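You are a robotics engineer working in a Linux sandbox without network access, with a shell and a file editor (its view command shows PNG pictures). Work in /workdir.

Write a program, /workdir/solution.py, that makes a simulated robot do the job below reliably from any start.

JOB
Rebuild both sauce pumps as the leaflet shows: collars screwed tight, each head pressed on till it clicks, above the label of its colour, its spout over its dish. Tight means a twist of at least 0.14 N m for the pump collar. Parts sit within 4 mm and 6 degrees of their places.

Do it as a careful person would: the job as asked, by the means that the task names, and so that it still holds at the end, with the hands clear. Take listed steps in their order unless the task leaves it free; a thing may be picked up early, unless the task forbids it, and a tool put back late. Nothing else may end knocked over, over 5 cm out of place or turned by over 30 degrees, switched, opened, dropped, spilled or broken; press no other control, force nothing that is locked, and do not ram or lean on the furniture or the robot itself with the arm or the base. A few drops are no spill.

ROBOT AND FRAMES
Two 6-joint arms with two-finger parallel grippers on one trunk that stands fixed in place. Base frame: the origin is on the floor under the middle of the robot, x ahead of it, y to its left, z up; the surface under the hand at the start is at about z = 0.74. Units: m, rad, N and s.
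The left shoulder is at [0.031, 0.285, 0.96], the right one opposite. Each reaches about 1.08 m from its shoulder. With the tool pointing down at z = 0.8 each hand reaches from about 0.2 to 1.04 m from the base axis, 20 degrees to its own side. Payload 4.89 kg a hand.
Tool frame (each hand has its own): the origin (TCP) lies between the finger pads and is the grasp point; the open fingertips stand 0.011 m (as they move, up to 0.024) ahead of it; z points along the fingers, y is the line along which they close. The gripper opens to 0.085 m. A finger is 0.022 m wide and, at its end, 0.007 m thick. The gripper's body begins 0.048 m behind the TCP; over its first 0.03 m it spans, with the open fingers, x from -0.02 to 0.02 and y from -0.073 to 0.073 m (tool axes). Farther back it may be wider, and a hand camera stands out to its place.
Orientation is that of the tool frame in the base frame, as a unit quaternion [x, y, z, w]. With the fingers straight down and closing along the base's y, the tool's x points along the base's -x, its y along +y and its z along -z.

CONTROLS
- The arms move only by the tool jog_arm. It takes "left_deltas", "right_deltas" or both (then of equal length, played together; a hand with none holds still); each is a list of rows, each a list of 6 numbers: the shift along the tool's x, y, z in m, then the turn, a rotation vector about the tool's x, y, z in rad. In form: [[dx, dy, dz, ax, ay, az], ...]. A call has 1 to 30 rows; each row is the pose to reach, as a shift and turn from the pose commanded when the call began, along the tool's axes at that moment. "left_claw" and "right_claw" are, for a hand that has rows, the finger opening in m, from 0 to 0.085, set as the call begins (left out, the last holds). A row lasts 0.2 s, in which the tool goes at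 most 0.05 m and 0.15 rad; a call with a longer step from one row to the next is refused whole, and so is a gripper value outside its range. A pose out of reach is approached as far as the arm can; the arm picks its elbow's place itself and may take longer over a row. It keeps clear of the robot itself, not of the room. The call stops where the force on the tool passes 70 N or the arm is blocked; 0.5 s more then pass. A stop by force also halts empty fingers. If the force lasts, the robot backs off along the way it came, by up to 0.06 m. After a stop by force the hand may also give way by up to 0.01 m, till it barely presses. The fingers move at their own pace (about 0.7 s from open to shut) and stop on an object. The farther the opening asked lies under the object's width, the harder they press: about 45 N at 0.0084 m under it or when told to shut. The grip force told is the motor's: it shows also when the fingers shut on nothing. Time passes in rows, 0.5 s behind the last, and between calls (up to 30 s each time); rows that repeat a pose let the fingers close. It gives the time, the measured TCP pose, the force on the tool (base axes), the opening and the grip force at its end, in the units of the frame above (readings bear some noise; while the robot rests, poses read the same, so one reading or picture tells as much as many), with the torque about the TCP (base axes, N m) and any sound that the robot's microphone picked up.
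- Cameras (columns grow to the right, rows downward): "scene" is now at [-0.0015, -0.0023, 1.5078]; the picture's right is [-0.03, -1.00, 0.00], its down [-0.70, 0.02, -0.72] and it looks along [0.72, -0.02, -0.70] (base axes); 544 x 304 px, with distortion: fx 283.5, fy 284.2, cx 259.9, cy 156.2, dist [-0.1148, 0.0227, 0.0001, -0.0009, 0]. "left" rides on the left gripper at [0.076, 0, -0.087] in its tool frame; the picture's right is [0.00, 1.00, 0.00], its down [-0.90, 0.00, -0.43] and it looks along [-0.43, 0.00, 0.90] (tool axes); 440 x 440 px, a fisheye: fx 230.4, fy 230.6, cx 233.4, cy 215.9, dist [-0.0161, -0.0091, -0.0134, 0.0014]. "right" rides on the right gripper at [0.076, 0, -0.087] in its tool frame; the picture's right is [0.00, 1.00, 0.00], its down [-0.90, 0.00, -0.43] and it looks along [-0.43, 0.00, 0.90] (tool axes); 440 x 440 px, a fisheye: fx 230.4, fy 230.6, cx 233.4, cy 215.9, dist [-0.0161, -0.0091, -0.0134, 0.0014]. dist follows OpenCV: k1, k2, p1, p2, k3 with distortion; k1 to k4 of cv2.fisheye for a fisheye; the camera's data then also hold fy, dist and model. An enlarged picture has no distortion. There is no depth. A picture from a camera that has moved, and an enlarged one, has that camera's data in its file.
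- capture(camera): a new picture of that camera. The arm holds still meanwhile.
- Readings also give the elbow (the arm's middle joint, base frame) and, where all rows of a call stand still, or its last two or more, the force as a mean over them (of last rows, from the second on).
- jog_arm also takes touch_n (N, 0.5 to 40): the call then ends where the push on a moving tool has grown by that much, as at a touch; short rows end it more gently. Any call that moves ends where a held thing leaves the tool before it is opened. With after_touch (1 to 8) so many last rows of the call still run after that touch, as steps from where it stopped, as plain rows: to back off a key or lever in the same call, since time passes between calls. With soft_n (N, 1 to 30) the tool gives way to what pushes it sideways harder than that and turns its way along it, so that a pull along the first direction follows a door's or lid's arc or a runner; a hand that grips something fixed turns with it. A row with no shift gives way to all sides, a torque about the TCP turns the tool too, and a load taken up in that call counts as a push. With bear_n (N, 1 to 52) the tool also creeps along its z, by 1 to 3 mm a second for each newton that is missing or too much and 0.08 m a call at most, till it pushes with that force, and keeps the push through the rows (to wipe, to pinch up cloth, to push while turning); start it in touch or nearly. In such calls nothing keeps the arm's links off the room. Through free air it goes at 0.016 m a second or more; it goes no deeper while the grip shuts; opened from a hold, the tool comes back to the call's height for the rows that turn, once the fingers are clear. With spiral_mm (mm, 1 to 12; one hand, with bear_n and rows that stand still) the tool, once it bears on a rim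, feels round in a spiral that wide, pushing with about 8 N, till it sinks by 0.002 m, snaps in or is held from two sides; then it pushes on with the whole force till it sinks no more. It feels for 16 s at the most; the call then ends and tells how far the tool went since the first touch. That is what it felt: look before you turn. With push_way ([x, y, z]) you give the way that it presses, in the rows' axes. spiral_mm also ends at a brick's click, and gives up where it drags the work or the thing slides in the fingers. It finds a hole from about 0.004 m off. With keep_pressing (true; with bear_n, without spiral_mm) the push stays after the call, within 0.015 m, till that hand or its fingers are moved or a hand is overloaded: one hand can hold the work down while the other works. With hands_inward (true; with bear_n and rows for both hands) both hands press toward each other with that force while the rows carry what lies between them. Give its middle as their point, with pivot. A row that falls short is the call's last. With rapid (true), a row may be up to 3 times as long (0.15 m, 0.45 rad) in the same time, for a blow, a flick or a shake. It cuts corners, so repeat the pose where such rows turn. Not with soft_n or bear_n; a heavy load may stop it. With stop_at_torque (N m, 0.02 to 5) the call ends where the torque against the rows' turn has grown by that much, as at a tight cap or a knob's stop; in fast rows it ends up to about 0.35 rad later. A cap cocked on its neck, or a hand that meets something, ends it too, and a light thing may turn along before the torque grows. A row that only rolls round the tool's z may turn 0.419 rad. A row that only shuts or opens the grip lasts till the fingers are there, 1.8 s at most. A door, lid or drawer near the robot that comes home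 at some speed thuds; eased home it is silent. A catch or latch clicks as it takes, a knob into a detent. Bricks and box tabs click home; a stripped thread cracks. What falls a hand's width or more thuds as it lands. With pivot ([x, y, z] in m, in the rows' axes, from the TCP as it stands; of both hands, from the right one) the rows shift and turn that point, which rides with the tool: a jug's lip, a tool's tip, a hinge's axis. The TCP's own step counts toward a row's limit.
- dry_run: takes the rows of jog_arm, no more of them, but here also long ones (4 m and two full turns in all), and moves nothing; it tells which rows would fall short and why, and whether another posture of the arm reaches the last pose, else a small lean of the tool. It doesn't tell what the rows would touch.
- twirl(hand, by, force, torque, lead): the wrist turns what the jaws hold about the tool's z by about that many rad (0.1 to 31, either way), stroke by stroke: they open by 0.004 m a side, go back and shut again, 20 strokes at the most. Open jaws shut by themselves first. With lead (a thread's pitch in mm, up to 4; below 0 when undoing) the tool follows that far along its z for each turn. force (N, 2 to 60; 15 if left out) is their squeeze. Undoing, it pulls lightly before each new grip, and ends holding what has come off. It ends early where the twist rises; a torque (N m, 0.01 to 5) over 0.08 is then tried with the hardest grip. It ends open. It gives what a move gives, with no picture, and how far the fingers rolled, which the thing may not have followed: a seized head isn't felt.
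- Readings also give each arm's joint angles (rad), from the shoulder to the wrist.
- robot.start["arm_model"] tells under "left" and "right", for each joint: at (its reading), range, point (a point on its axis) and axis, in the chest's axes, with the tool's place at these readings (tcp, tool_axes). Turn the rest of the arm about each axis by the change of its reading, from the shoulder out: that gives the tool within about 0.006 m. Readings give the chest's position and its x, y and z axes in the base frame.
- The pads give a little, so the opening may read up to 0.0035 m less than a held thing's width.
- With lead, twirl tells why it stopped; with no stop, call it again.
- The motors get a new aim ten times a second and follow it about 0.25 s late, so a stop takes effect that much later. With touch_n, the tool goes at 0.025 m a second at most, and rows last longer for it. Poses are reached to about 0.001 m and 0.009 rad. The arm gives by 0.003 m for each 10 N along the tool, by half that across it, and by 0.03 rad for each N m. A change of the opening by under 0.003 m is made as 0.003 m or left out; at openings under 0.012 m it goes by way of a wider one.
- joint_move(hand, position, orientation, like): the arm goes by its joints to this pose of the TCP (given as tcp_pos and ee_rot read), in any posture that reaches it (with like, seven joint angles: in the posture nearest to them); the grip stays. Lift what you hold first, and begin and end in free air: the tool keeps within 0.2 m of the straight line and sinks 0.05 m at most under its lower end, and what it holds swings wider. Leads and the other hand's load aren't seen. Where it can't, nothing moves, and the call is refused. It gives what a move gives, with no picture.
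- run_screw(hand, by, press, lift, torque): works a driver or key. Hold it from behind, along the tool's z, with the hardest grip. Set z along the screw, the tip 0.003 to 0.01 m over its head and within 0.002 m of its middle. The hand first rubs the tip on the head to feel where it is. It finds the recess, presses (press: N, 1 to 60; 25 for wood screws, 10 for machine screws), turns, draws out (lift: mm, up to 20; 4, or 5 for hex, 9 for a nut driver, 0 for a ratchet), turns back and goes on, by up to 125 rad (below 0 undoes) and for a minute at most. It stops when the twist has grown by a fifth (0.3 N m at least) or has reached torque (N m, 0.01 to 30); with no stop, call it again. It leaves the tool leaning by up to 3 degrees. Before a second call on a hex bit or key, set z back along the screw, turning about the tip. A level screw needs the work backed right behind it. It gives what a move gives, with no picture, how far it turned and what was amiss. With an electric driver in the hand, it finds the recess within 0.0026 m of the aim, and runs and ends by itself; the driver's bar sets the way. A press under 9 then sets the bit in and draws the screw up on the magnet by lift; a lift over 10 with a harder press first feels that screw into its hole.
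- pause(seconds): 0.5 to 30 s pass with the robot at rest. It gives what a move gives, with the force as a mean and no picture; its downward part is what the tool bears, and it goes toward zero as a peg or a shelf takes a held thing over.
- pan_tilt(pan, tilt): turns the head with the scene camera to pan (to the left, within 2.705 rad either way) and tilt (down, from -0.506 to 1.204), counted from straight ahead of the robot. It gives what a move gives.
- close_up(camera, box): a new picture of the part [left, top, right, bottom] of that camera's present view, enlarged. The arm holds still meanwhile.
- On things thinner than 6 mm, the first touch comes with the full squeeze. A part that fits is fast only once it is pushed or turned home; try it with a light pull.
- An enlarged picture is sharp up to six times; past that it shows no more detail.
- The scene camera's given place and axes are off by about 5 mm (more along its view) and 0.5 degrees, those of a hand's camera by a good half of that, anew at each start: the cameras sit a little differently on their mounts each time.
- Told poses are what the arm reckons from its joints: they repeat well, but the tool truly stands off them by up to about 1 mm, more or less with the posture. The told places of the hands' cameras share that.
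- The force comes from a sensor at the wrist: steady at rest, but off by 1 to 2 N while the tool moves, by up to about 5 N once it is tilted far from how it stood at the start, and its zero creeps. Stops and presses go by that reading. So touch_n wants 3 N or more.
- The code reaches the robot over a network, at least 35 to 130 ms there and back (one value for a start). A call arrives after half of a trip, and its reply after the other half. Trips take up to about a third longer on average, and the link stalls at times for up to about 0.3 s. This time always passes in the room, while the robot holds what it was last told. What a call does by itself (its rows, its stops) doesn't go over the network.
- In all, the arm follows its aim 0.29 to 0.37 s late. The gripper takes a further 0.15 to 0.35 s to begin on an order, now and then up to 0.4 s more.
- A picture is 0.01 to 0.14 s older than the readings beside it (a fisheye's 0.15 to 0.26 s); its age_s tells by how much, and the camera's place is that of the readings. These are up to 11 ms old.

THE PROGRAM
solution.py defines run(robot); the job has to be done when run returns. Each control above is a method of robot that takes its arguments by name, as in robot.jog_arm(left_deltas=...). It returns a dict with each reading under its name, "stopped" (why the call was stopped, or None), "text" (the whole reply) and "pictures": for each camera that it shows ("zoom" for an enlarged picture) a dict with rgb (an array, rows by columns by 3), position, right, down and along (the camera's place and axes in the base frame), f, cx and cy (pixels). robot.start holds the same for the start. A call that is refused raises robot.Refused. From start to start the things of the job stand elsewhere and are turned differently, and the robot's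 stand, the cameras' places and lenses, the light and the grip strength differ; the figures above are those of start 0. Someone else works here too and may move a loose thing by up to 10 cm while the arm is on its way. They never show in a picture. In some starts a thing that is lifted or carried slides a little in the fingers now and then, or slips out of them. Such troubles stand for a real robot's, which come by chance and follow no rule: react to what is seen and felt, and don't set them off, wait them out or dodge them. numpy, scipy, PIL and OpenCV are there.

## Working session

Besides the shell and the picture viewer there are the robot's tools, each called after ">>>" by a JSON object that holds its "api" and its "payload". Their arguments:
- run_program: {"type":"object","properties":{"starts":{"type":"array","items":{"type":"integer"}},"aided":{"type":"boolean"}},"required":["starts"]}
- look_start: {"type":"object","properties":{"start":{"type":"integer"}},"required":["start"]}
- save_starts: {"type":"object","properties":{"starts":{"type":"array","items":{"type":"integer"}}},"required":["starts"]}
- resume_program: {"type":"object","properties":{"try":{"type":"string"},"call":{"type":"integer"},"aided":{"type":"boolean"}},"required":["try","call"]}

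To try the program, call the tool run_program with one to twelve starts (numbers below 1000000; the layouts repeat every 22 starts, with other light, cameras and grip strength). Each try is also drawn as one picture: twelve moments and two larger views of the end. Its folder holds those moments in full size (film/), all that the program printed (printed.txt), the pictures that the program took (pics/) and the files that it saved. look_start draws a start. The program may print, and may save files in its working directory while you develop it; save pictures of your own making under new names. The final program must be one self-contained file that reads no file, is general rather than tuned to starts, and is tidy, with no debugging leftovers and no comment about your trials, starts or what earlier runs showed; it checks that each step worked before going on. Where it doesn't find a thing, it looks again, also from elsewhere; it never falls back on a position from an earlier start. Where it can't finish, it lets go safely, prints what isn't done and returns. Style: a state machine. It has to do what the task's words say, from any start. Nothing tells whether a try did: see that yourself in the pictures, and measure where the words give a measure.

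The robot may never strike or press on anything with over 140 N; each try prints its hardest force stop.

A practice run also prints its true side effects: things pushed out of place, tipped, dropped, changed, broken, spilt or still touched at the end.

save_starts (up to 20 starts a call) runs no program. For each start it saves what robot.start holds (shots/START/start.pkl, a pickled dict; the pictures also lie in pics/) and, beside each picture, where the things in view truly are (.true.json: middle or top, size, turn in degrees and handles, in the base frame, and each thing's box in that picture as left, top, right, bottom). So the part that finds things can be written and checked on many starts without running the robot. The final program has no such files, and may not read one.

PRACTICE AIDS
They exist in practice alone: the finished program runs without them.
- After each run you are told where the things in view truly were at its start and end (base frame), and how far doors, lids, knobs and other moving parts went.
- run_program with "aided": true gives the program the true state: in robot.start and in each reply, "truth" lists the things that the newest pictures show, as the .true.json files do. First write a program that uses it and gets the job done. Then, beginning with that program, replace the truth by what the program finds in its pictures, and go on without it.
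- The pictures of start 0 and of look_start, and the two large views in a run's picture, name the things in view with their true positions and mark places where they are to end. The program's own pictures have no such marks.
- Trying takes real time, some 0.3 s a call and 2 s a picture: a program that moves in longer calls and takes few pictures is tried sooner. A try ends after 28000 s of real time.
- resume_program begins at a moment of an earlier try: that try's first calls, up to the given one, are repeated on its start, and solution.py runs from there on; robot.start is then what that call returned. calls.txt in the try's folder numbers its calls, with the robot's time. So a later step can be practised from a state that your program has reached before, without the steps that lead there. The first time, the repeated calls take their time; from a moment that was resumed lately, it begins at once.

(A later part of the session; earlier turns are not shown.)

```bash
cd /workdir && ls && wc -l src/*.py && cat src/i_job.py
```

```text
bak
build.sh
dev
lay.py
pics
runs
shots
solution.py
src
start0
   114 src/a_geom.py
   130 src/b_solids.py
    88 src/c_shapes.py
   111 src/c_zgripper.py
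   146 src/d_vision.py
    73 src/e_kinds.py
   286 src/f_search.py
   597 src/g_plan.py
   117 src/h_rig.py
   648 src/i_job.py
  2310 total
# ---------------------------------------------------------------------------------------------
# The job
# ---------------------------------------------------------------------------------------------

State = enum.Enum("State", "CALIBRATE SURVEY CHOOSE READ_LABELS MAKE_ROOM APPROACH GRIP SLIDE CARRY AIM INSERT "
                           "RELEASE INSPECT TIGHTEN TURN PRESS THUMB RECOVER FINISH DONE")

GOOD_MATCH = 0.225
HOVER = 0.012
PINCH = 10 * MM
COLLAR_TORQUE = 0.22
THREAD_PITCH_MM = 3.0
PRESS_FORCES = (20.0, 32.0, 42.0, 50.0, 56.0)
ARM_GIVE = 0.5 * MM
MOST_TROUBLES = 14
MOST_MOVES = 14
NUDGES = np.array([(1.5, 0), (-3, 0), (4.5, 0), (-6, 0), (3, 1.5), (0, -3)]) * MM
TWISTS = (0.1, -0.2, 0.3, -0.4, 0.5, -0.6)
MOUTHS = {"stand": (0.0, 0.13), "lid": (10.8 * MM, 0.085), "barrel": (122 * MM, 0.04), "piston": (89.3 * MM, 0.05)}
LABEL = oblong((-36, 36), (-11, 11), 0, 8)[:, :3]


class Job:
    """The state machine. Each state is a method that does one step and names the next state."""

    def __init__(self, robot):
        self.robot = robot
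        self.hands = {name: Hand(robot, name) for name in HANDS}
        self.world = World()
        self.planner = Planner(self.world, {name: hand.arm for name, hand in self.hands.items()})
        self.plan, self.taken, self.fastening, self.sights = None, None, None, []
        self.calibrated, self.labels_read, self.slipped = False, False, False
        self.rounds, self.troubles, self.moves, self.tries = 0, 0, 0, Counter()

    def run(self):
        state = State.CALIBRATE
        while state is not State.DONE:
            try:
                state = getattr(self, state.name.lower())()
            except (Trouble, self.robot.Refused) as trouble:
                self.setback(trouble)
                state = State.DONE if state is State.FINISH or self.troubles > 2 * MOST_TROUBLES else State.RECOVER
        missing = [str(seat) for seat in self.world.seats if not seat.done]
        print("Not done: " + ", ".join(missing) if missing else "Both pumps are rebuilt.")

    # Helpers

    def setback(self, reason):
        """Note a step that has to be done again, with another grasp."""
        print(f"Setback: {reason}.")
        self.troubles += 1
        if self.plan:
            self.planner.failures[self.plan.hand, self.taken or self.plan.grasp] += 1
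        return State.CHOOSE

    @property
    def hand(self):
        return self.hands[self.plan.hand]

    def again(self, state, limit, reason):
        """Repeat a state, unless that has been done too often for the present plan."""
        self.tries[state] += 1
        if self.tries[state] > limit:
            raise Trouble(reason)
        return state

    def cloud(self):
        return self.world.cloud(*[self.plan.thing] if self.taken else [])

    def route(self, hand, goal):
        way = hand.name, hand.tool, goal, hand.body(), self.cloud()
        carrying = self.taken and hand is self.hand and distance(hand.tool, goal) > 0.1
        corners = carrying and self.planner.low_route(*way) or self.planner.route(*way)
        if corners is None:
            raise Trouble(f"the {hand.name} hand has no free way")
        hand.move(*corners)

    def park(self, hand):
        if not hand.is_at(park_pose(hand)):
            self.route(hand, park_pose(hand))

    def travel(self, hand, goal):
        for other in self.hands.values():
            if other is not hand:
                self.park(other)
        self.route(hand, goal)

    def sweep(self, stop):
        """Bring both hands to one of the survey's stops and tell the points that they look at."""
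        stops = {hand: survey_stops(hand, self.rounds)[stop] for hand in self.hands.values()}
        stopped = jog({hand: hand.path([tool], 0.07, 0.25) for hand, (_, tool) in stops.items()}, rapid=True)["stopped"]
        if stopped:
            raise Trouble(f"the arms were stopped: {stopped}")
        return [(hand, target) for hand, (target, _) in stops.items()]

    def look_from(self, eye, target, points, hands):
        """A picture from a given place, by the first of the hands that gets there."""
        for hand in hands:
            tool = self.planner.viewpoint(hand, eye, target)
            if tool is not None:
                self.travel(hand, tool)
                return hand.look(points)
        return None

    def look_round(self, stand):
        """Views from above of what may lie on, beside or behind the stand."""
        views = []
        for dx, dy in ((0.15, 0.1), (0.15, -0.1), (-0.05, -0.15), (-0.05, 0.15)):
            target = np.array([*stand.centre()[:2] + (dx, dy), TABLE])
            hands = sorted(self.hands.values(), key=lambda hand: length(hand.arm.base - target))
            area = place(pose(target), circle(170, 0, 8)[:, :3])
            aim = target - (dx / 2, dy / 2, 0)
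            views.append(self.look_from(target + 0.4 * UP, aim, area, hands)
                         or self.look_from(target + 0.3 * UP, aim, area, hands))
        return [view for view in views if view]

    def find_again(self, thing, rise=0.0, fallen=False, elsewhere=()):
        """Fit a thing from where the hand is. One that has fallen, does not show well or has its spout to be
        checked is looked at from other places too."""
        hand, skin, others = self.hand, thing.skin(), self.world.others(thing)
        play, rise = 4 * MM, max(rise / 2, 1.5 * MM)

        def best_fit(views, play, rise):
            guesses = [Thing(thing.kind, at, None) for at in (thing.pose, *elsewhere)]
            fits = [locate(guess, views, others, play, rise, fallen) for guess in guesses]
            return max(fits, key=lambda fit: fit.score)

        near = skin[length(skin - hand.tool[:3, 3]) < 0.16]
        views = [hand.look(near if len(near) else skin)]
        fit = best_fit(views, play, rise)
        towards = unit((hand.arm.base - thing.centre()) * (1, 1, 0))
        on_rod = "head" in thing.kind.name and thing.pose[2, 3] > TABLE + RIM
        for bearing in (0.8, -0.8):
            if fit.match < GOOD_MATCH or (fallen or on_rod) and len(views) < 2:
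                eye = thing.centre() + place(turn_z(bearing), towards) * 0.08 + UP * (0.2 + thing.kind.radius)
                view = self.look_from(eye, thing.centre(), skin, [hand])
                if view:
                    views.append(view)
                    fit = best_fit(views, 1.5 * play, 2 * rise)
                    if fit.match < GOOD_MATCH:
                        fit = best_fit([view], 1.5 * play, 2 * rise)
        if fit.match < GOOD_MATCH:
            self.world.doubt(thing)
            raise Trouble(f"the {thing.kind.name} is not where it was")
        return fit.pose

    def take_grasp(self, grasp):
        self.plan = self.plan._replace(grasp=grasp)
        self.hand.load = self.plan.thing.shape.solids.moved(inverse(grasp.tool))

    def held_pose(self):
        return self.hand.tool @ inverse(self.plan.grasp.tool)

    def grips(self):
        return self.hand.squeeze > 6.0 and abs(self.hand.width - self.plan.grasp.width) < 5 * MM

    def is_threaded(self):
        """Whether the part in the hand is down on its rod, where it may cling to the pump."""
        seat, held = self.plan.seat, self.held_pose()
        return (seat and seat.fastens() and length((held - self.plan.goal)[:2, 3]) < 0.01
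                and held[2, 3] < min(seat.height + 0.02, seat.entry - 4 * MM))

    def check_grip(self):
        if not self.grips():
            raise Trouble(f"the {self.plan.thing.kind.name} is not in the fingers")

    def let_go(self):
        reply = self.hand.set_opening(self.plan.grasp.opening)
        self.hand.load, self.taken = NOTHING, None
        return reply

    def hover(self):
        """The tool pose that holds the part just above its goal."""
        plan = self.plan
        entry = plan.seat.entry if plan.seat else plan.goal[2, 3] + 0.01
        return at_height(plan.goal, entry + HOVER) @ plan.grasp.tool

    def guide(self):
        """The thing that shows the way into the seat, the pose of its mouth, and how much of it to look at."""
        seat = self.plan.seat
        thing = seat.guide.part if seat.guide else self.world.stand
        height, span = MOUTHS[thing.kind.name]
        return thing, thing.pose @ (lift(height) if seat.guide else seat.offset), span

    def sight_pose(self):
        """A pose near the hover from which the camera sees much of the guide, past the part in the hand."""
        hand, (thing, mouth, span) = self.hand, self.guide()
        points = place(thing.pose, thing.shape.edges[:, :3])
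        points = points[length(points - mouth[:3, 3]) < span] + MM * UP
        fixed = solids_of(self.world.others(self.plan.thing), mouth[:3, 3], span).grown(-MM)
        hover, cloud, options = self.hover(), self.cloud(), []
        for x, y, z in itertools.product((-0.06, -0.03, 0, 0.03, 0.06), (-0.06, -0.03, 0, 0.03, 0.06), (0.01, 0.04)):
            tool = pose((x, y, z)) @ hover
            camera = tool @ hand.mount
            shown = ~(fixed + (hand.fingers() + hand.load).moved(tool).grown(2 * MM)).hide(camera[:3, 3], points)
            shown &= unit(local(camera, points))[:, 2] > 0.75
            used = sum(length(view.eye - camera[:3, 3]) < 0.035 for view in self.sights)
            options.append((2 * length((x, y, z)) + used - shown.mean(), tool, points[shown]))
        for _, tool, shown in sorted(options, key=lambda option: option[0]):
            if len(shown) and self.planner.is_clear(hand.name, [tool], hand.body(), cloud, 8 * MM):
                return tool, shown
        raise Trouble(f"there is no view of the {thing.kind.name}")

    def measure_grasp(self, view):
        """Fit the part in the fingers, as last known or else slid and swung between them; False if it does not show."""
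        hand, grasp, kind = self.hand, copy.copy(self.plan.grasp), self.plan.thing.kind
        pivot = hand.tool @ lift(fingertips(grasp.width) - 8 * MM)
        spin = 0.008 if kind.period == ROUND or kind.name == "lid" else 0.04
        taken, best = hand.tool @ inverse(self.taken.tool), None
        for guess, play, swing, gain, least in ((self.held_pose(), 0.7 * MM, 0.004, 0.0, GOOD_MATCH),
                                                (taken, 2.5 * MM, 0.05, 0.08, GOOD_MATCH),
                                                (taken, 6 * MM, 0.2, 0.2, GOOD_MATCH),
                                                (lift(-15 * MM) @ taken, 4 * MM, 0.1, 0.2, 1.8 * GOOD_MATCH)):
            fit = fit_kind(kind, guess, [view], (play, 0.3 * MM, play, 0.006, swing, spin), pivot, NOTHING,
                           max(3 * MM, 2.5 * play))
            if fit.match >= max(least, best.match + gain if best else 0.0):
                best = fit
        if best:
            grasp.tool = inverse(best.pose) @ hand.tool
            self.take_grasp(grasp)
        return best is not None

    def measure_guide(self):
        """Fit the guide to the sights taken and set the goal over its mouth; False if it does not show."""
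        thing, mouth, span = self.guide()
        around = solids_of(self.world.others(thing, self.plan.thing), mouth[:3, 3], span)
        sway = 0.03 if thing.kind.name == "piston" else 0.003
        spin = 0.0 if thing.kind.period == ROUND else 0.03
        guess = turned_about(mouth[:3, 3], between(thing.pose[:3, 2], UP)) @ thing.pose
        guess = at_height(guess, self.plan.seat.guide.height if self.plan.seat.guide else TABLE)
        fit = Fit(thing.shape, guess, self.sights, (2.5 * MM, 2.5 * MM, 0.7 * MM, sway, sway, spin), mouth, around)
        if fit.match < GOOD_MATCH:
            return False
        if thing is self.world.stand:
            self.world.move_stand(fit.pose)
        thing.pose = fit.pose
        plan, mouth = self.plan, self.guide()[1]
        keyed = thing if plan.thing.kind.name == "barrel" else self.world.stand
        period = plan.thing.kind.period
        twist = wrap(heading(keyed.pose) - heading(plan.goal), period) if period else 0.0
        self.plan = plan._replace(goal=pose((*mouth[:2, 3], plan.seat.height)) @ turn_z(heading(plan.goal) + twist))
        return True

    def push_home(self, lowest):
        """Push straight down, harder by stages, until the head clicks or is down to a level; True if it clicked."""
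        hand = self.hand
        rest, down = hand.force[2], -hand.tool[2, :3] * (0.67, 0.67, 1.0)

        def push(force):
            goal = hand.tool @ pose(down * ARM_GIVE * (force + rest - hand.force[2]))
            return "snap" in jog({hand: hand.path([goal], 2 * MM)})["text"]

        for force in PRESS_FORCES:
            clicked = push(force)
            if clicked or self.held_pose()[2, 3] < lowest:
                break
        push(PRESS_FORCES[0])
        push(1.0)
        return clicked

    # States

    def calibrate(self):
        """Find each camera's true place on its hand from the edges of the open fingers."""
        views = {hand: [] for hand in self.hands.values()}
        for stop in (1, 0):
            for hand, _ in self.sweep(stop):
                if hand.width < WIDE_OPEN - MM:
                    hand.set_opening(WIDE_OPEN)
                for side in (1, -1):
                    pad = place(hand.tool, PAD_EDGES[:, :3] * (1, side, 1))
                    views[hand].append(View(hand.picture(pad, 0.015), hand.mount))
        self.rounds += 1
        shifts = 3 * MM, 3 * MM, 4 * MM
        for hand in views:
            guesses = [pose(hand.mount[:3, 2] * depth) for depth in np.arange(-14, 15, 7) * MM]
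            rough = max((Fit(OPEN_PADS, guess, views[hand], (*shifts, 0.005, 0.005, 0.005), guess @ hand.mount,
                             reach=10 * MM) for guess in guesses), key=lambda fit: fit.match)
            fine = Fit(OPEN_PADS, rough.pose, views[hand], (*shifts, 0.015, 0.015, 0.015), reach=1.5 * MM)
            if fine.match < 2 * GOOD_MATCH:
                raise Trouble(f"the {hand.name} camera does not show its fingers well")
            hand.mount = inverse(fine.pose) @ hand.mount
        self.calibrated, self.rounds = True, 0
        return State.SURVEY

    def survey(self):
        """Look over the whole table: find all that is not in its seat, and see that the dishes are still in theirs."""
        world = self.world
        for hand in self.hands.values() if world.things else ():
            self.park(hand)
        views = [hand.look(target[None], 0.185) for stop in range(8) for hand, target in self.sweep(stop)]
        self.rounds += 1
        views += self.look_round(world.stand) if world.fallen else []
        search = Search(views, (0.5, -0.78), (1.3, 0.78))
< truncated lines 318-370 >
...) < 0.12:
                self.plan = self.planner.stand_move(part)
            if self.plan:
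                return State.APPROACH
            stroke = self.planner.shove(part)
            if stroke:
                hand = self.hands[stroke.hand]
                hand.set_opening(0.0)
                self.travel(hand, backed(stroke.start))
                hand.feel(stroke.start, stroke.end)
                hand.move(backed(hand.tool))
                return State.SURVEY
        world.doubt(*parts)
        world.fallen.update(seat.kind for seat in waiting)
        raise Trouble(f"there is no way to fit the {waiting[0]}")

    def read_labels(self):
        """Look at the stand's front and give the red head to the pump with the red label."""
        stand = self.world.stand
        labels = {side: place(stand.pose @ pose(np.array([56 * side, -31, 75]) * MM) @ turn_x(QUARTER), LABEL)
                  for side in (1, -1)}
        hands = sorted(self.hands.values(), key=lambda hand: length(hand.arm.base - stand.centre()))
        for eye in place(stand.pose, [(x, y, 0.34) for y in (-0.16, -0.12, -0.09) for x in (0, 0.06, -0.06)]):
            view = self.look_from(eye, stand.centre(), stand.skin(), hands)
            if view:
                fit = locate(stand, [view], self.world.things, 4 * MM)
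                if fit.match < GOOD_MATCH:
                    raise Trouble("the stand is not where it was")
                self.world.move_stand(fit.pose)
                redness = {side: np.median(view.sample(view.image, points[None])[0] @ (1, -1, 0))
                           for side, points in labels.items()}
                if abs(redness[1] - redness[-1]) > 0.3:
                    for seat in (seat for seat in self.world.seats if seat.step == HEAD_STEP):
                        seat.kind = KINDS["red head" if redness[seat.side] > redness[-seat.side] else "cream head"]
                    self.labels_read = True
                    return State.CHOOSE
        raise Trouble("the labels cannot be read")

    def approach(self):
        """Stop short of the thing and measure its place from there."""
        plan, hand = self.plan, self.hand
        if hand.width > plan.grasp.opening + 3 * MM:
            hand.set_opening(plan.grasp.opening)
        self.travel(hand, backed(plan.thing.pose @ plan.grasp.tool))
        if hand.width < plan.grasp.opening - 2 * MM:
            hand.set_opening(plan.grasp.opening)
        fallen = plan.thing.kind in self.world.fallen and plan.thing in self.world.loose()
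        found = self.find_again(plan.thing, fallen=fallen)
        if plan.thing is self.world.stand:
            self.world.move_stand(found)
        plan.thing.pose = found
        if self.planner.picker(plan.thing).cost(plan.hand, plan.grasp) == math.inf:
            return State.CHOOSE
        if distance(hand.tool, backed(found @ plan.grasp.tool)) > 0.015:
            self.route(hand, backed(found @ plan.grasp.tool))
        return State.GRIP

    def spout_error(self):
        return wrap(heading(self.world.stand.pose) - heading(self.plan.thing.pose))

    def grip(self):
        """Feel down to the thing and close the fingers on it, no further than a firm grip needs."""
        plan, hand = self.plan, self.hand
        tool = plan.thing.pose @ plan.grasp.tool
        if hand.feel(backed(tool), tool) and length(hand.tool[:3, 3] - tool[:3, 3]) > 2 * MM:
            hand.move(backed(hand.tool, 0.03))
            return self.again(State.APPROACH, 1, f"the fingers meet something near the {plan.thing.kind.name}")
        if plan.seat and plan.seat.part and plan.thing.kind.name == "collar":
            return State.TIGHTEN
        hand.set_opening(max(0.0, plan.grasp.width - PINCH))
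        self.check_grip()
        if plan.thing is self.world.stand:
            return State.SLIDE
        if plan.seat and plan.seat.part:
            return State.TURN
        self.taken = plan.grasp
        self.take_grasp(plan.grasp)
        hand.move(self.planner.lift_off(hand.name, hand.tool, hand.body(), self.cloud()))
        return State.CARRY

    def slide(self):
        """Pull the stand along the table, and on by as much as the arm gives."""
        hand, stand = self.hand, self.world.stand
        start, shift = hand.tool, (self.plan.goal[:3, 3] - stand.pose[:3, 3]) * (1, 1, 0)
        jog({hand: hand.path([pose(shift + 5 * MM * unit(shift)) @ start], 0.008)})
        self.world.move_stand(hand.tool @ inverse(start) @ stand.pose)
        self.let_go()
        hand.move(backed(hand.tool))
        return State.SURVEY

    def carry(self):
        """Bring the part near its goal, and look at the seat and the part before they come close."""
        self.check_grip()
        self.sights = []
        if self.plan.seat:
            self.sight()
            self.notice_slide()
        return State.AIM

    def sight(self):
        hand = self.hand
        for _ in range(3):
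            tool, points = self.sight_pose()
            self.travel(hand, tool)
            self.check_grip()
            self.sights.append(hand.look(points))
            self.sights[-1].blockers += hand.load.moved(hand.tool)
            if self.measure_guide():
                return
        raise Trouble(f"the place for the {self.plan.seat} is not to be seen")

    def notice_slide(self):
        """Take note if the part has slid so far down in the fingers that it could strike its seat."""
        grasp, held = self.plan.grasp, self.held_pose()
        self.measure_grasp(self.hand.look(place(held, self.plan.thing.shape.skin)))
        if self.held_pose()[2, 3] > held[2, 3] - HOVER / 2:
            self.take_grasp(grasp)

    def aim(self):
        """Hold the part over its goal and measure how it sits in the fingers."""
        hand, seat = self.hand, self.plan.seat
        self.travel(hand, self.hover())
        self.check_grip()
        points = place(self.held_pose(), self.plan.thing.shape.skin)
        view = hand.look(np.vstack([points, self.guide()[1][:3, 3]]) if seat else points)
        if not self.measure_grasp(view) and seat and (seat.fastens() or self.troubles < 3):
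            raise Trouble(f"the {self.plan.thing.kind.name} sits askew in the fingers")
        if seat:
            view.blockers += hand.load.moved(hand.tool)
            self.sights = self.sights[:1] + [view]
            self.measure_guide()
        if hand.is_at(self.hover()):
            return State.INSERT
        return self.again(State.AIM, 4, "the part does not stay put in the fingers")

    def insert(self):
        """Lower the part until it rests. Give way to what pushes it aside; twist a flange that lands on the tabs."""
        plan, hand = self.plan, self.hand
        seat, rest = plan.seat, plan.goal[2, 3]
        height = let_go_height(seat, plan.goal, plan.goal @ plan.grasp.tool, plan.grasp.width) if seat else rest
        depth = height - 4 * MM if height == rest else height
        corners = [self.hover(), at_height(plan.goal, depth) @ plan.grasp.tool]
        across = unit(hand.tool[:3, 1] * (1, 1, 0))
        before, nudges, twists = hand.force, iter(NUDGES @ np.array([np.cross(UP, across), across])), iter(TWISTS)
        for _ in range(len(NUDGES) + 1):
            hand.feel(*corners)
            self.check_grip()
            held, push = self.held_pose(), (hand.force - before) * (1, 1, 0)
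            if held[2, 3] < height + (2.2 * MM if seat else 6 * MM):
                return State.PRESS if seat and seat.step == HEAD_STEP else State.RELEASE
            raised = lift(2 * MM) @ hand.tool
            if seat and seat.kind.name == "barrel" and held[2, 3] < height + TAB_HEIGHT + 0.01:
                raised = lift(max(0.0, height + TAB_HEIGHT - held[2, 3])) @ raised
                aside = turned_about(held[:3, 3], turn_z(next(twists, 0.0)))
            else:
                aside = pose(unit(push) * 0.7 * MM if length(push) > 1.0 else next(nudges, (0, 0, 0)))
            corners = [raised, aside @ raised, aside @ lift(depth - held[2, 3]) @ hand.tool]
        if self.is_threaded():
            return State.PRESS if seat.step == HEAD_STEP else State.RELEASE
        hand.move(at_height(hand.tool, self.hover()[2, 3]))
        return self.again(State.CARRY, 2, f"the {plan.thing.kind.name} does not go down")

    def press(self):
        """Push the head down its rod with the fingers that hold it."""
        seat = self.plan.seat
        seat.fastened = self.push_home(seat.home + MM)
        return State.RELEASE

    def thumb(self):
        """Push with the shut fingertips on top of a head that gave no click. It clicks now, or was home already."""
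        seat, head = self.plan.seat, self.plan.thing
        head.pose = pose((*head.pose[:2, 3], seat.height)) @ turn_z(heading(head.pose))
        self.plan = self.planner.fastening(seat, thumbs(head.kind))
        if self.plan is None:
            raise Trouble(f"there is no way to press on the {seat}")
        hand, tool = self.hand, head.pose @ self.plan.grasp.tool
        hand.set_opening(0.0)
        self.travel(hand, backed(tool))
        if not hand.feel(tool, lift(-0.016) @ tool):
            raise Trouble(f"the {seat} is not under the fingertips")
        self.push_home(TABLE)
        seat.fastened, head.pose = True, at_height(head.pose, seat.home)
        hand.move(backed(hand.tool))
        hand.set_opening(WIDE_OPEN)
        return State.INSPECT

    def turn(self):
        """Set a head that is on its rod upright, with the spout over the dish."""
        head = self.plan.thing.pose
        turn = turn_z(self.spout_error()) @ between(head[:3, 2], UP)
        self.hand.move(turned_about(head[:3, 3], turn) @ self.hand.tool)
        return State.PRESS

    def tighten(self):
        """Screw the collar down until it takes the twist; back it off if it binds too early."""
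        hand, seat = self.hand, self.plan.seat
        if seat.fastened:
            hand.read(self.robot.twirl(hand=hand.name, by=-3.0, force=30.0, lead=-THREAD_PITCH_MM))
        seat.fastened = False
        for _ in range(3):
            if not seat.fastened:
                reply = self.robot.twirl(hand=hand.name, by=18.0, force=15.0, torque=COLLAR_TORQUE,
                                         lead=THREAD_PITCH_MM)
                hand.read(reply)
                seat.fastened = "torque asked" in (reply["stopped"] or "")
        self.slipped = not seat.fastened
        if seat.fastened:
            seat.part.pose = at_height(seat.part.pose, seat.home)
        hand.move(backed(hand.tool))
        return State.INSPECT

    def release(self):
        plan, hand = self.plan, self.hand
        self.slipped = not self.grips()
        falls = plan.thing.kind.name in IN_BORE or self.slipped
        plan.thing.pose = at_height(self.held_pose(), plan.goal[2, 3]) if falls else self.held_pose()
        if plan.seat:
            plan.seat.part = plan.thing
        self.let_go()
        hand.move(backed(hand.tool))
        if is_upright(plan.goal):
            return State.INSPECT
        self.world.fallen.add(plan.thing.kind)
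        return State.SURVEY

    def inspect(self):
        """See that the part has stayed where it was put, and whether it is home."""
        part, seat = self.plan.thing, self.plan.seat
        if seat is None:
            part.pose = self.find_again(part)
            return State.CHOOSE
        seat.part = None
        if part.kind.name in IN_BORE:
            if not self.shows_in_bore(seat):
                self.world.fallen.add(part.kind)
                raise Trouble(f"the {seat} is not in the barrel")
            seat.done = True
        else:
            try:
                landings = self.world.landings(seat) if self.slipped else ()
                part.pose = self.find_again(part, seat.height - seat.home, self.slipped, landings)
            except Trouble:
                self.world.fallen.add(part.kind)
                raise
            if not self.world.sits_in(part, seat):
                return self.setback(f"the {seat} sits askew")
            seat.done = (part.pose[2, 3] < seat.home + 4.5 * MM and lean(part.pose) < 0.09
                         and (seat.fastened or not seat.fastens())
                         and (seat.step != HEAD_STEP or abs(self.spout_error()) < 0.052))
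        seat.part = part
        if seat.step == HEAD_STEP and not seat.fastened:
            return State.THUMB
        if seat.done:
            self.troubles, self.moves = 0, 0
        return State.CHOOSE if seat.done or part is not self.fastening else self.setback(f"the {seat} is not home")

    def shows_in_bore(self, seat):
        """Look down the barrel. Its floor is black; the ball lights up the middle, and the spring hides the rest."""
        mouth = seat.guide.part.pose @ lift(MOUTHS["barrel"][0])
        hands = sorted(self.hands.values(), key=lambda hand: hand is not self.hand)
        view = self.look_from(mouth[:3, 3] + 0.13 * UP, mouth[:3, 3], mouth[None, :3, 3], hands)
        if view is None:
            raise Trouble("there is no view down the barrel")
        floor = pose((*mouth[:2, 3], TABLE + 45 * MM))
        middle, ring = (np.median(view.sample(view.image, place(floor, circle(radius, 0, 32)[None, :, :3])))
                        for radius in (4, 11))
        return (middle - ring > 0.35) == (seat.kind.name == "ball")

    def recover(self):
        """Empty the hand safely, then look at everything anew or give up."""
        if self.plan:
            plan, hand = self.plan, self.hand
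            hand.read(self.robot.pause(seconds=1.0))
            if self.taken and self.grips() and not self.is_threaded():
                self.tries[State.RECOVER] += 1
                if self.tries[State.RECOVER] <= 2:
                    self.tries = Counter({State.RECOVER: self.tries[State.RECOVER]})
                    held = Picker([plan.grasp], lambda name, _: 0.0 if name == plan.hand else math.inf)
                    elsewhere = self.planner.to_table(plan.thing, held) if self.tries[State.RECOVER] > 1 else None
                    self.plan = elsewhere or plan._replace(goal=plan.thing.pose, seat=None)
                    return State.CARRY
                hand.feel(lift(TABLE - hand.body().moved(hand.tool).bottom()) @ hand.tool, force=4.0)
            if self.taken:
                self.world.fallen.add(plan.thing.kind)
                if plan.seat and length((self.held_pose() - plan.goal)[:2, 3]) < 0.01:
                    return State.RELEASE
            self.let_go()
            self.plan = None
            if hand.body().moved(hand.tool).gap(self.cloud(), 0.02) < 0.02:
                hand.move(backed(hand.tool))
        if self.troubles > MOST_TROUBLES:
            return State.FINISH
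        return State.SURVEY if self.calibrated else State.CALIBRATE

    def finish(self):
        for hand in self.hands.values():
            self.park(hand)
        return State.DONE


def run(robot):
    Job(robot).run()
```

```bash
cd /workdir && sed -n 315,372p src/i_job.py; cat src/h_rig.py
```

```text
                world.fallen.add(seat.kind)
                world.things = search.complete(others, world)
        for seat, part in itertools.product(world.waiting(), world.loose()):
            if part.kind is seat.kind and (seat.fastens() or seat.step == DISH_STEP) and world.sits_in(part, seat):
                seat.part, seat.done = part, not seat.fastens()
        return State.CHOOSE

    def choose(self):
        """Decide on the next move, in the order of the leaflet."""
        world, planner = self.world, self.planner
        waiting = world.waiting()
        if not waiting or self.troubles > MOST_TROUBLES:
            return State.FINISH
        loose = [seat for seat in waiting if seat.part]
        if not planner.works_at(world.stand.pose) and not world.seated():
            self.plan = planner.stand_move()
        elif not self.labels_read:
            return State.READ_LABELS
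        else:
            self.plan = planner.fastening(loose[0]) if loose else planner.next_move(waiting)
        self.moves += 1
        if self.moves > MOST_MOVES:
            self.setback(f"the {waiting[0]} comes no nearer to its place")
        self.fastening, self.slipped = self.plan.thing if self.plan and loose else None, False
        self.tries.clear()
        return State.APPROACH if self.plan else State.MAKE_ROOM

    def make_room(self):
        """No grasp will do. If two searches agree on a part's place, pull the stand away from it or push it clear."""
        world, waiting = self.world, self.world.waiting()
        parts = [part for part in world.loose() if any(part.kind is seat.kind for seat in waiting)]
        for part in (part for part in parts if world.trust(part) < 0):
            if world.stand.solids().gap(part.skin(), 0.12) < 0.12:
                self.plan = self.planner.stand_move(part)
            if self.plan:
                return State.APPROACH
            stroke = self.planner.shove(part)
            if stroke:
                hand = self.hands[stroke.hand]
                hand.set_opening(0.0)
                self.travel(hand, backed(stroke.start))
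                hand.feel(stroke.start, stroke.end)
                hand.move(backed(hand.tool))
                return State.SURVEY
        world.doubt(*parts)
        world.fallen.update(seat.kind for seat in waiting)
        raise Trouble(f"there is no way to fit the {waiting[0]}")

    def read_labels(self):
        """Look at the stand's front and give the red head to the pump with the red label."""
        stand = self.world.stand
        labels = {side: place(stand.pose @ pose(np.array([56 * side, -31, 75]) * MM) @ turn_x(QUARTER), LABEL)
                  for side in (1, -1)}
        hands = sorted(self.hands.values(), key=lambda hand: length(hand.arm.base - stand.centre()))
        for eye in place(stand.pose, [(x, y, 0.34) for y in (-0.16, -0.12, -0.09) for x in (0, 0.06, -0.06)]):
            view = self.look_from(eye, stand.centre(), stand.skin(), hands)
            if view:
                fit = locate(stand, [view], self.world.things, 4 * MM)
# ---------------------------------------------------------------------------------------------
# Moving and looking
# ---------------------------------------------------------------------------------------------

class Trouble(Exception):
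    """A step did not work out."""


class Hand:
    """One arm with its gripper and camera. The load is what it holds, in the tool frame."""

    def __init__(self, robot, name):
        self.robot, self.name, self.side = robot, name, 1 if name == "left" else -1
        self.arm = Arm(robot.start["arm_model"][name], np.array(robot.start["chest position"]))
        self.lens = robot.start["pictures"][name]
        self.read(robot.start)
        self.mount = inverse(self.tool) @ camera_pose(self.lens)
        self.told_mounts = [self.mount]
        self.load = NOTHING

    def read(self, reply):
        self.tool = pose(reply[f"{self.name}_tcp_pos"], Rotation.from_quat(reply[f"{self.name}_ee_rot"]).as_rotvec())
        self.force = np.array(reply[f"{self.name}_contact_force"])
        self.width, self.squeeze = reply[f"{self.name}_grip_width"], reply[f"{self.name}_gripper_force"]

    def fingers(self):
        return fingers(round(max(self.width, 0.0), 3))

    def body(self):
        return gripper(round(max(self.width, 0.0), 3)) + CAMERA_BODY + self.load

    def is_at(self, goal):
        error = inverse(self.tool) @ goal
        return length(error[:3, 3]) < 4 * MM and length(rotation_vector(error)) < 0.03

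    def path(self, corners, step=0.044, turn=0.135):
        """Rows through the corners. Sharp ones and the last are repeated, so that the arm does not cut them."""
        stops, poses = [self.tool, *corners], []
        legs = unit(np.diff([stop[:3, 3] for stop in stops + stops[-1:]], axis=0))
        for start, goal, leg, next_leg in zip(stops, corners, legs, legs[1:]):
            poses += self.arm.line(start, goal, step, turn) + [goal] * bool(leg @ next_leg < 0.85)
        return poses

    def move(self, *corners):
        """Move through free air."""
        for way in (corners, corners[-1:]):
            stopped = jog({self: self.path(way) + [way[-1]]})["stopped"]
            if stopped:
                raise Trouble(f"the {self.name} arm was stopped: {stopped}")
            if self.is_at(corners[-1]):
                return
        raise Trouble(f"the {self.name} arm fell short of its goal")

    def feel(self, *corners, force=6.0):
        """Move slowly, and slower still over the last stretch; True if something is touched on the way."""
        path = [self.tool, *self.path(corners, 0.01, 0.05)]
        path[-2:-1] = self.arm.line(path[-3], path[-1], 2 * MM, 0.05)
        return bool(jog({self: path[1:]}, touch_n=force)["stopped"])

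    def set_opening(self, opening):
        return jog({self: [self.tool]}, **{f"{self.name}_claw": min(opening, WIDE_OPEN)})

    def picture(self, points, margin):
        """An enlarged picture of the points with a margin round them."""
        seen = local(self.tool @ self.mount, points)
        angles = np.arctan2(length(seen[:, :2]), seen[:, 2])[:, None] * unit(seen[:, :2])
        pixels = np.clip(self.lens["f"] * angles + (self.lens["cx"], self.lens["cy"]), 0, 440)
        half = np.ptp(pixels, axis=0).max() / 2 + self.lens["f"] * math.atan(margin / length(seen).mean())
        half = min(max(half, 37), 170)
        middle = np.clip((pixels.min(axis=0) + pixels.max(axis=0)) / 2, half, 440 - half)
        window = [*(middle - half).tolist(), *(middle + half).tolist()]
        picture = self.robot.close_up(camera=self.name, box=window)["pictures"]["zoom"]
        self.told_mounts.append(inverse(self.tool) @ camera_pose(picture))
        self.tool = camera_pose(picture) @ inverse(np.mean(self.told_mounts, axis=0))
        return picture

    def look(self, points, margin=10 * MM):
        picture = self.picture(points, margin)
        return View(picture, self.tool @ self.mount, self.fingers().moved(self.tool))


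def camera_pose(picture):
    return rigid(frame(picture["position"], picture["right"], picture["down"], picture["along"]))


def jog(paths, **options):
    """Take each hand through its list of poses, until the lists end or the robot stops."""
    count = max(len(path) for path in paths.values())
    for first in range(0, count, 30):
        rows = {}
        for hand, path in paths.items():
            steps = [inverse(hand.tool) @ at for at in (path + path[-1:] * count)[first:min(count, first + 30)]]
            rows[f"{hand.name}_deltas"] = [[*step[:3, 3].tolist(), *rotation_vector(step).tolist()] for step in steps]
        reply = hand.robot.jog_arm(**rows, **options)
        for hand in paths:
            hand.read(reply)
        if reply["stopped"]:
            break
    return reply


def park_pose(hand):
    return pose((0.45, 0.62 * hand.side, 1.12)) @ POINTING_DOWN


def survey_stops(hand, round_number):
    """Points on the table and the tool poses that look at them; each round uses other places."""
    dx, dy = 0.03 * math.sin(2.2 * round_number), 0.05 * math.sin(1.3 * round_number)
    across = np.array([0.27, 0.09, -0.09, -0.27]) + 0.35 * hand.side + dy
    stops = []
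    for x, distance, slant, row in ((0.69, 0.39, 0.175, across), (0.99, 0.44, 0.52, across[::-1])):
        for y in row:
            target = np.array([x + dx, y, TABLE])
            tool = turn_y(CAMERA_PITCH - slant - 0.26) @ POINTING_DOWN
            eye = target + distance * np.array([-math.sin(slant), 0, math.cos(slant)])
            stops.append((target, pose(eye - place(tool, CAMERA[:3, 3])) @ tool))
    return stops
```

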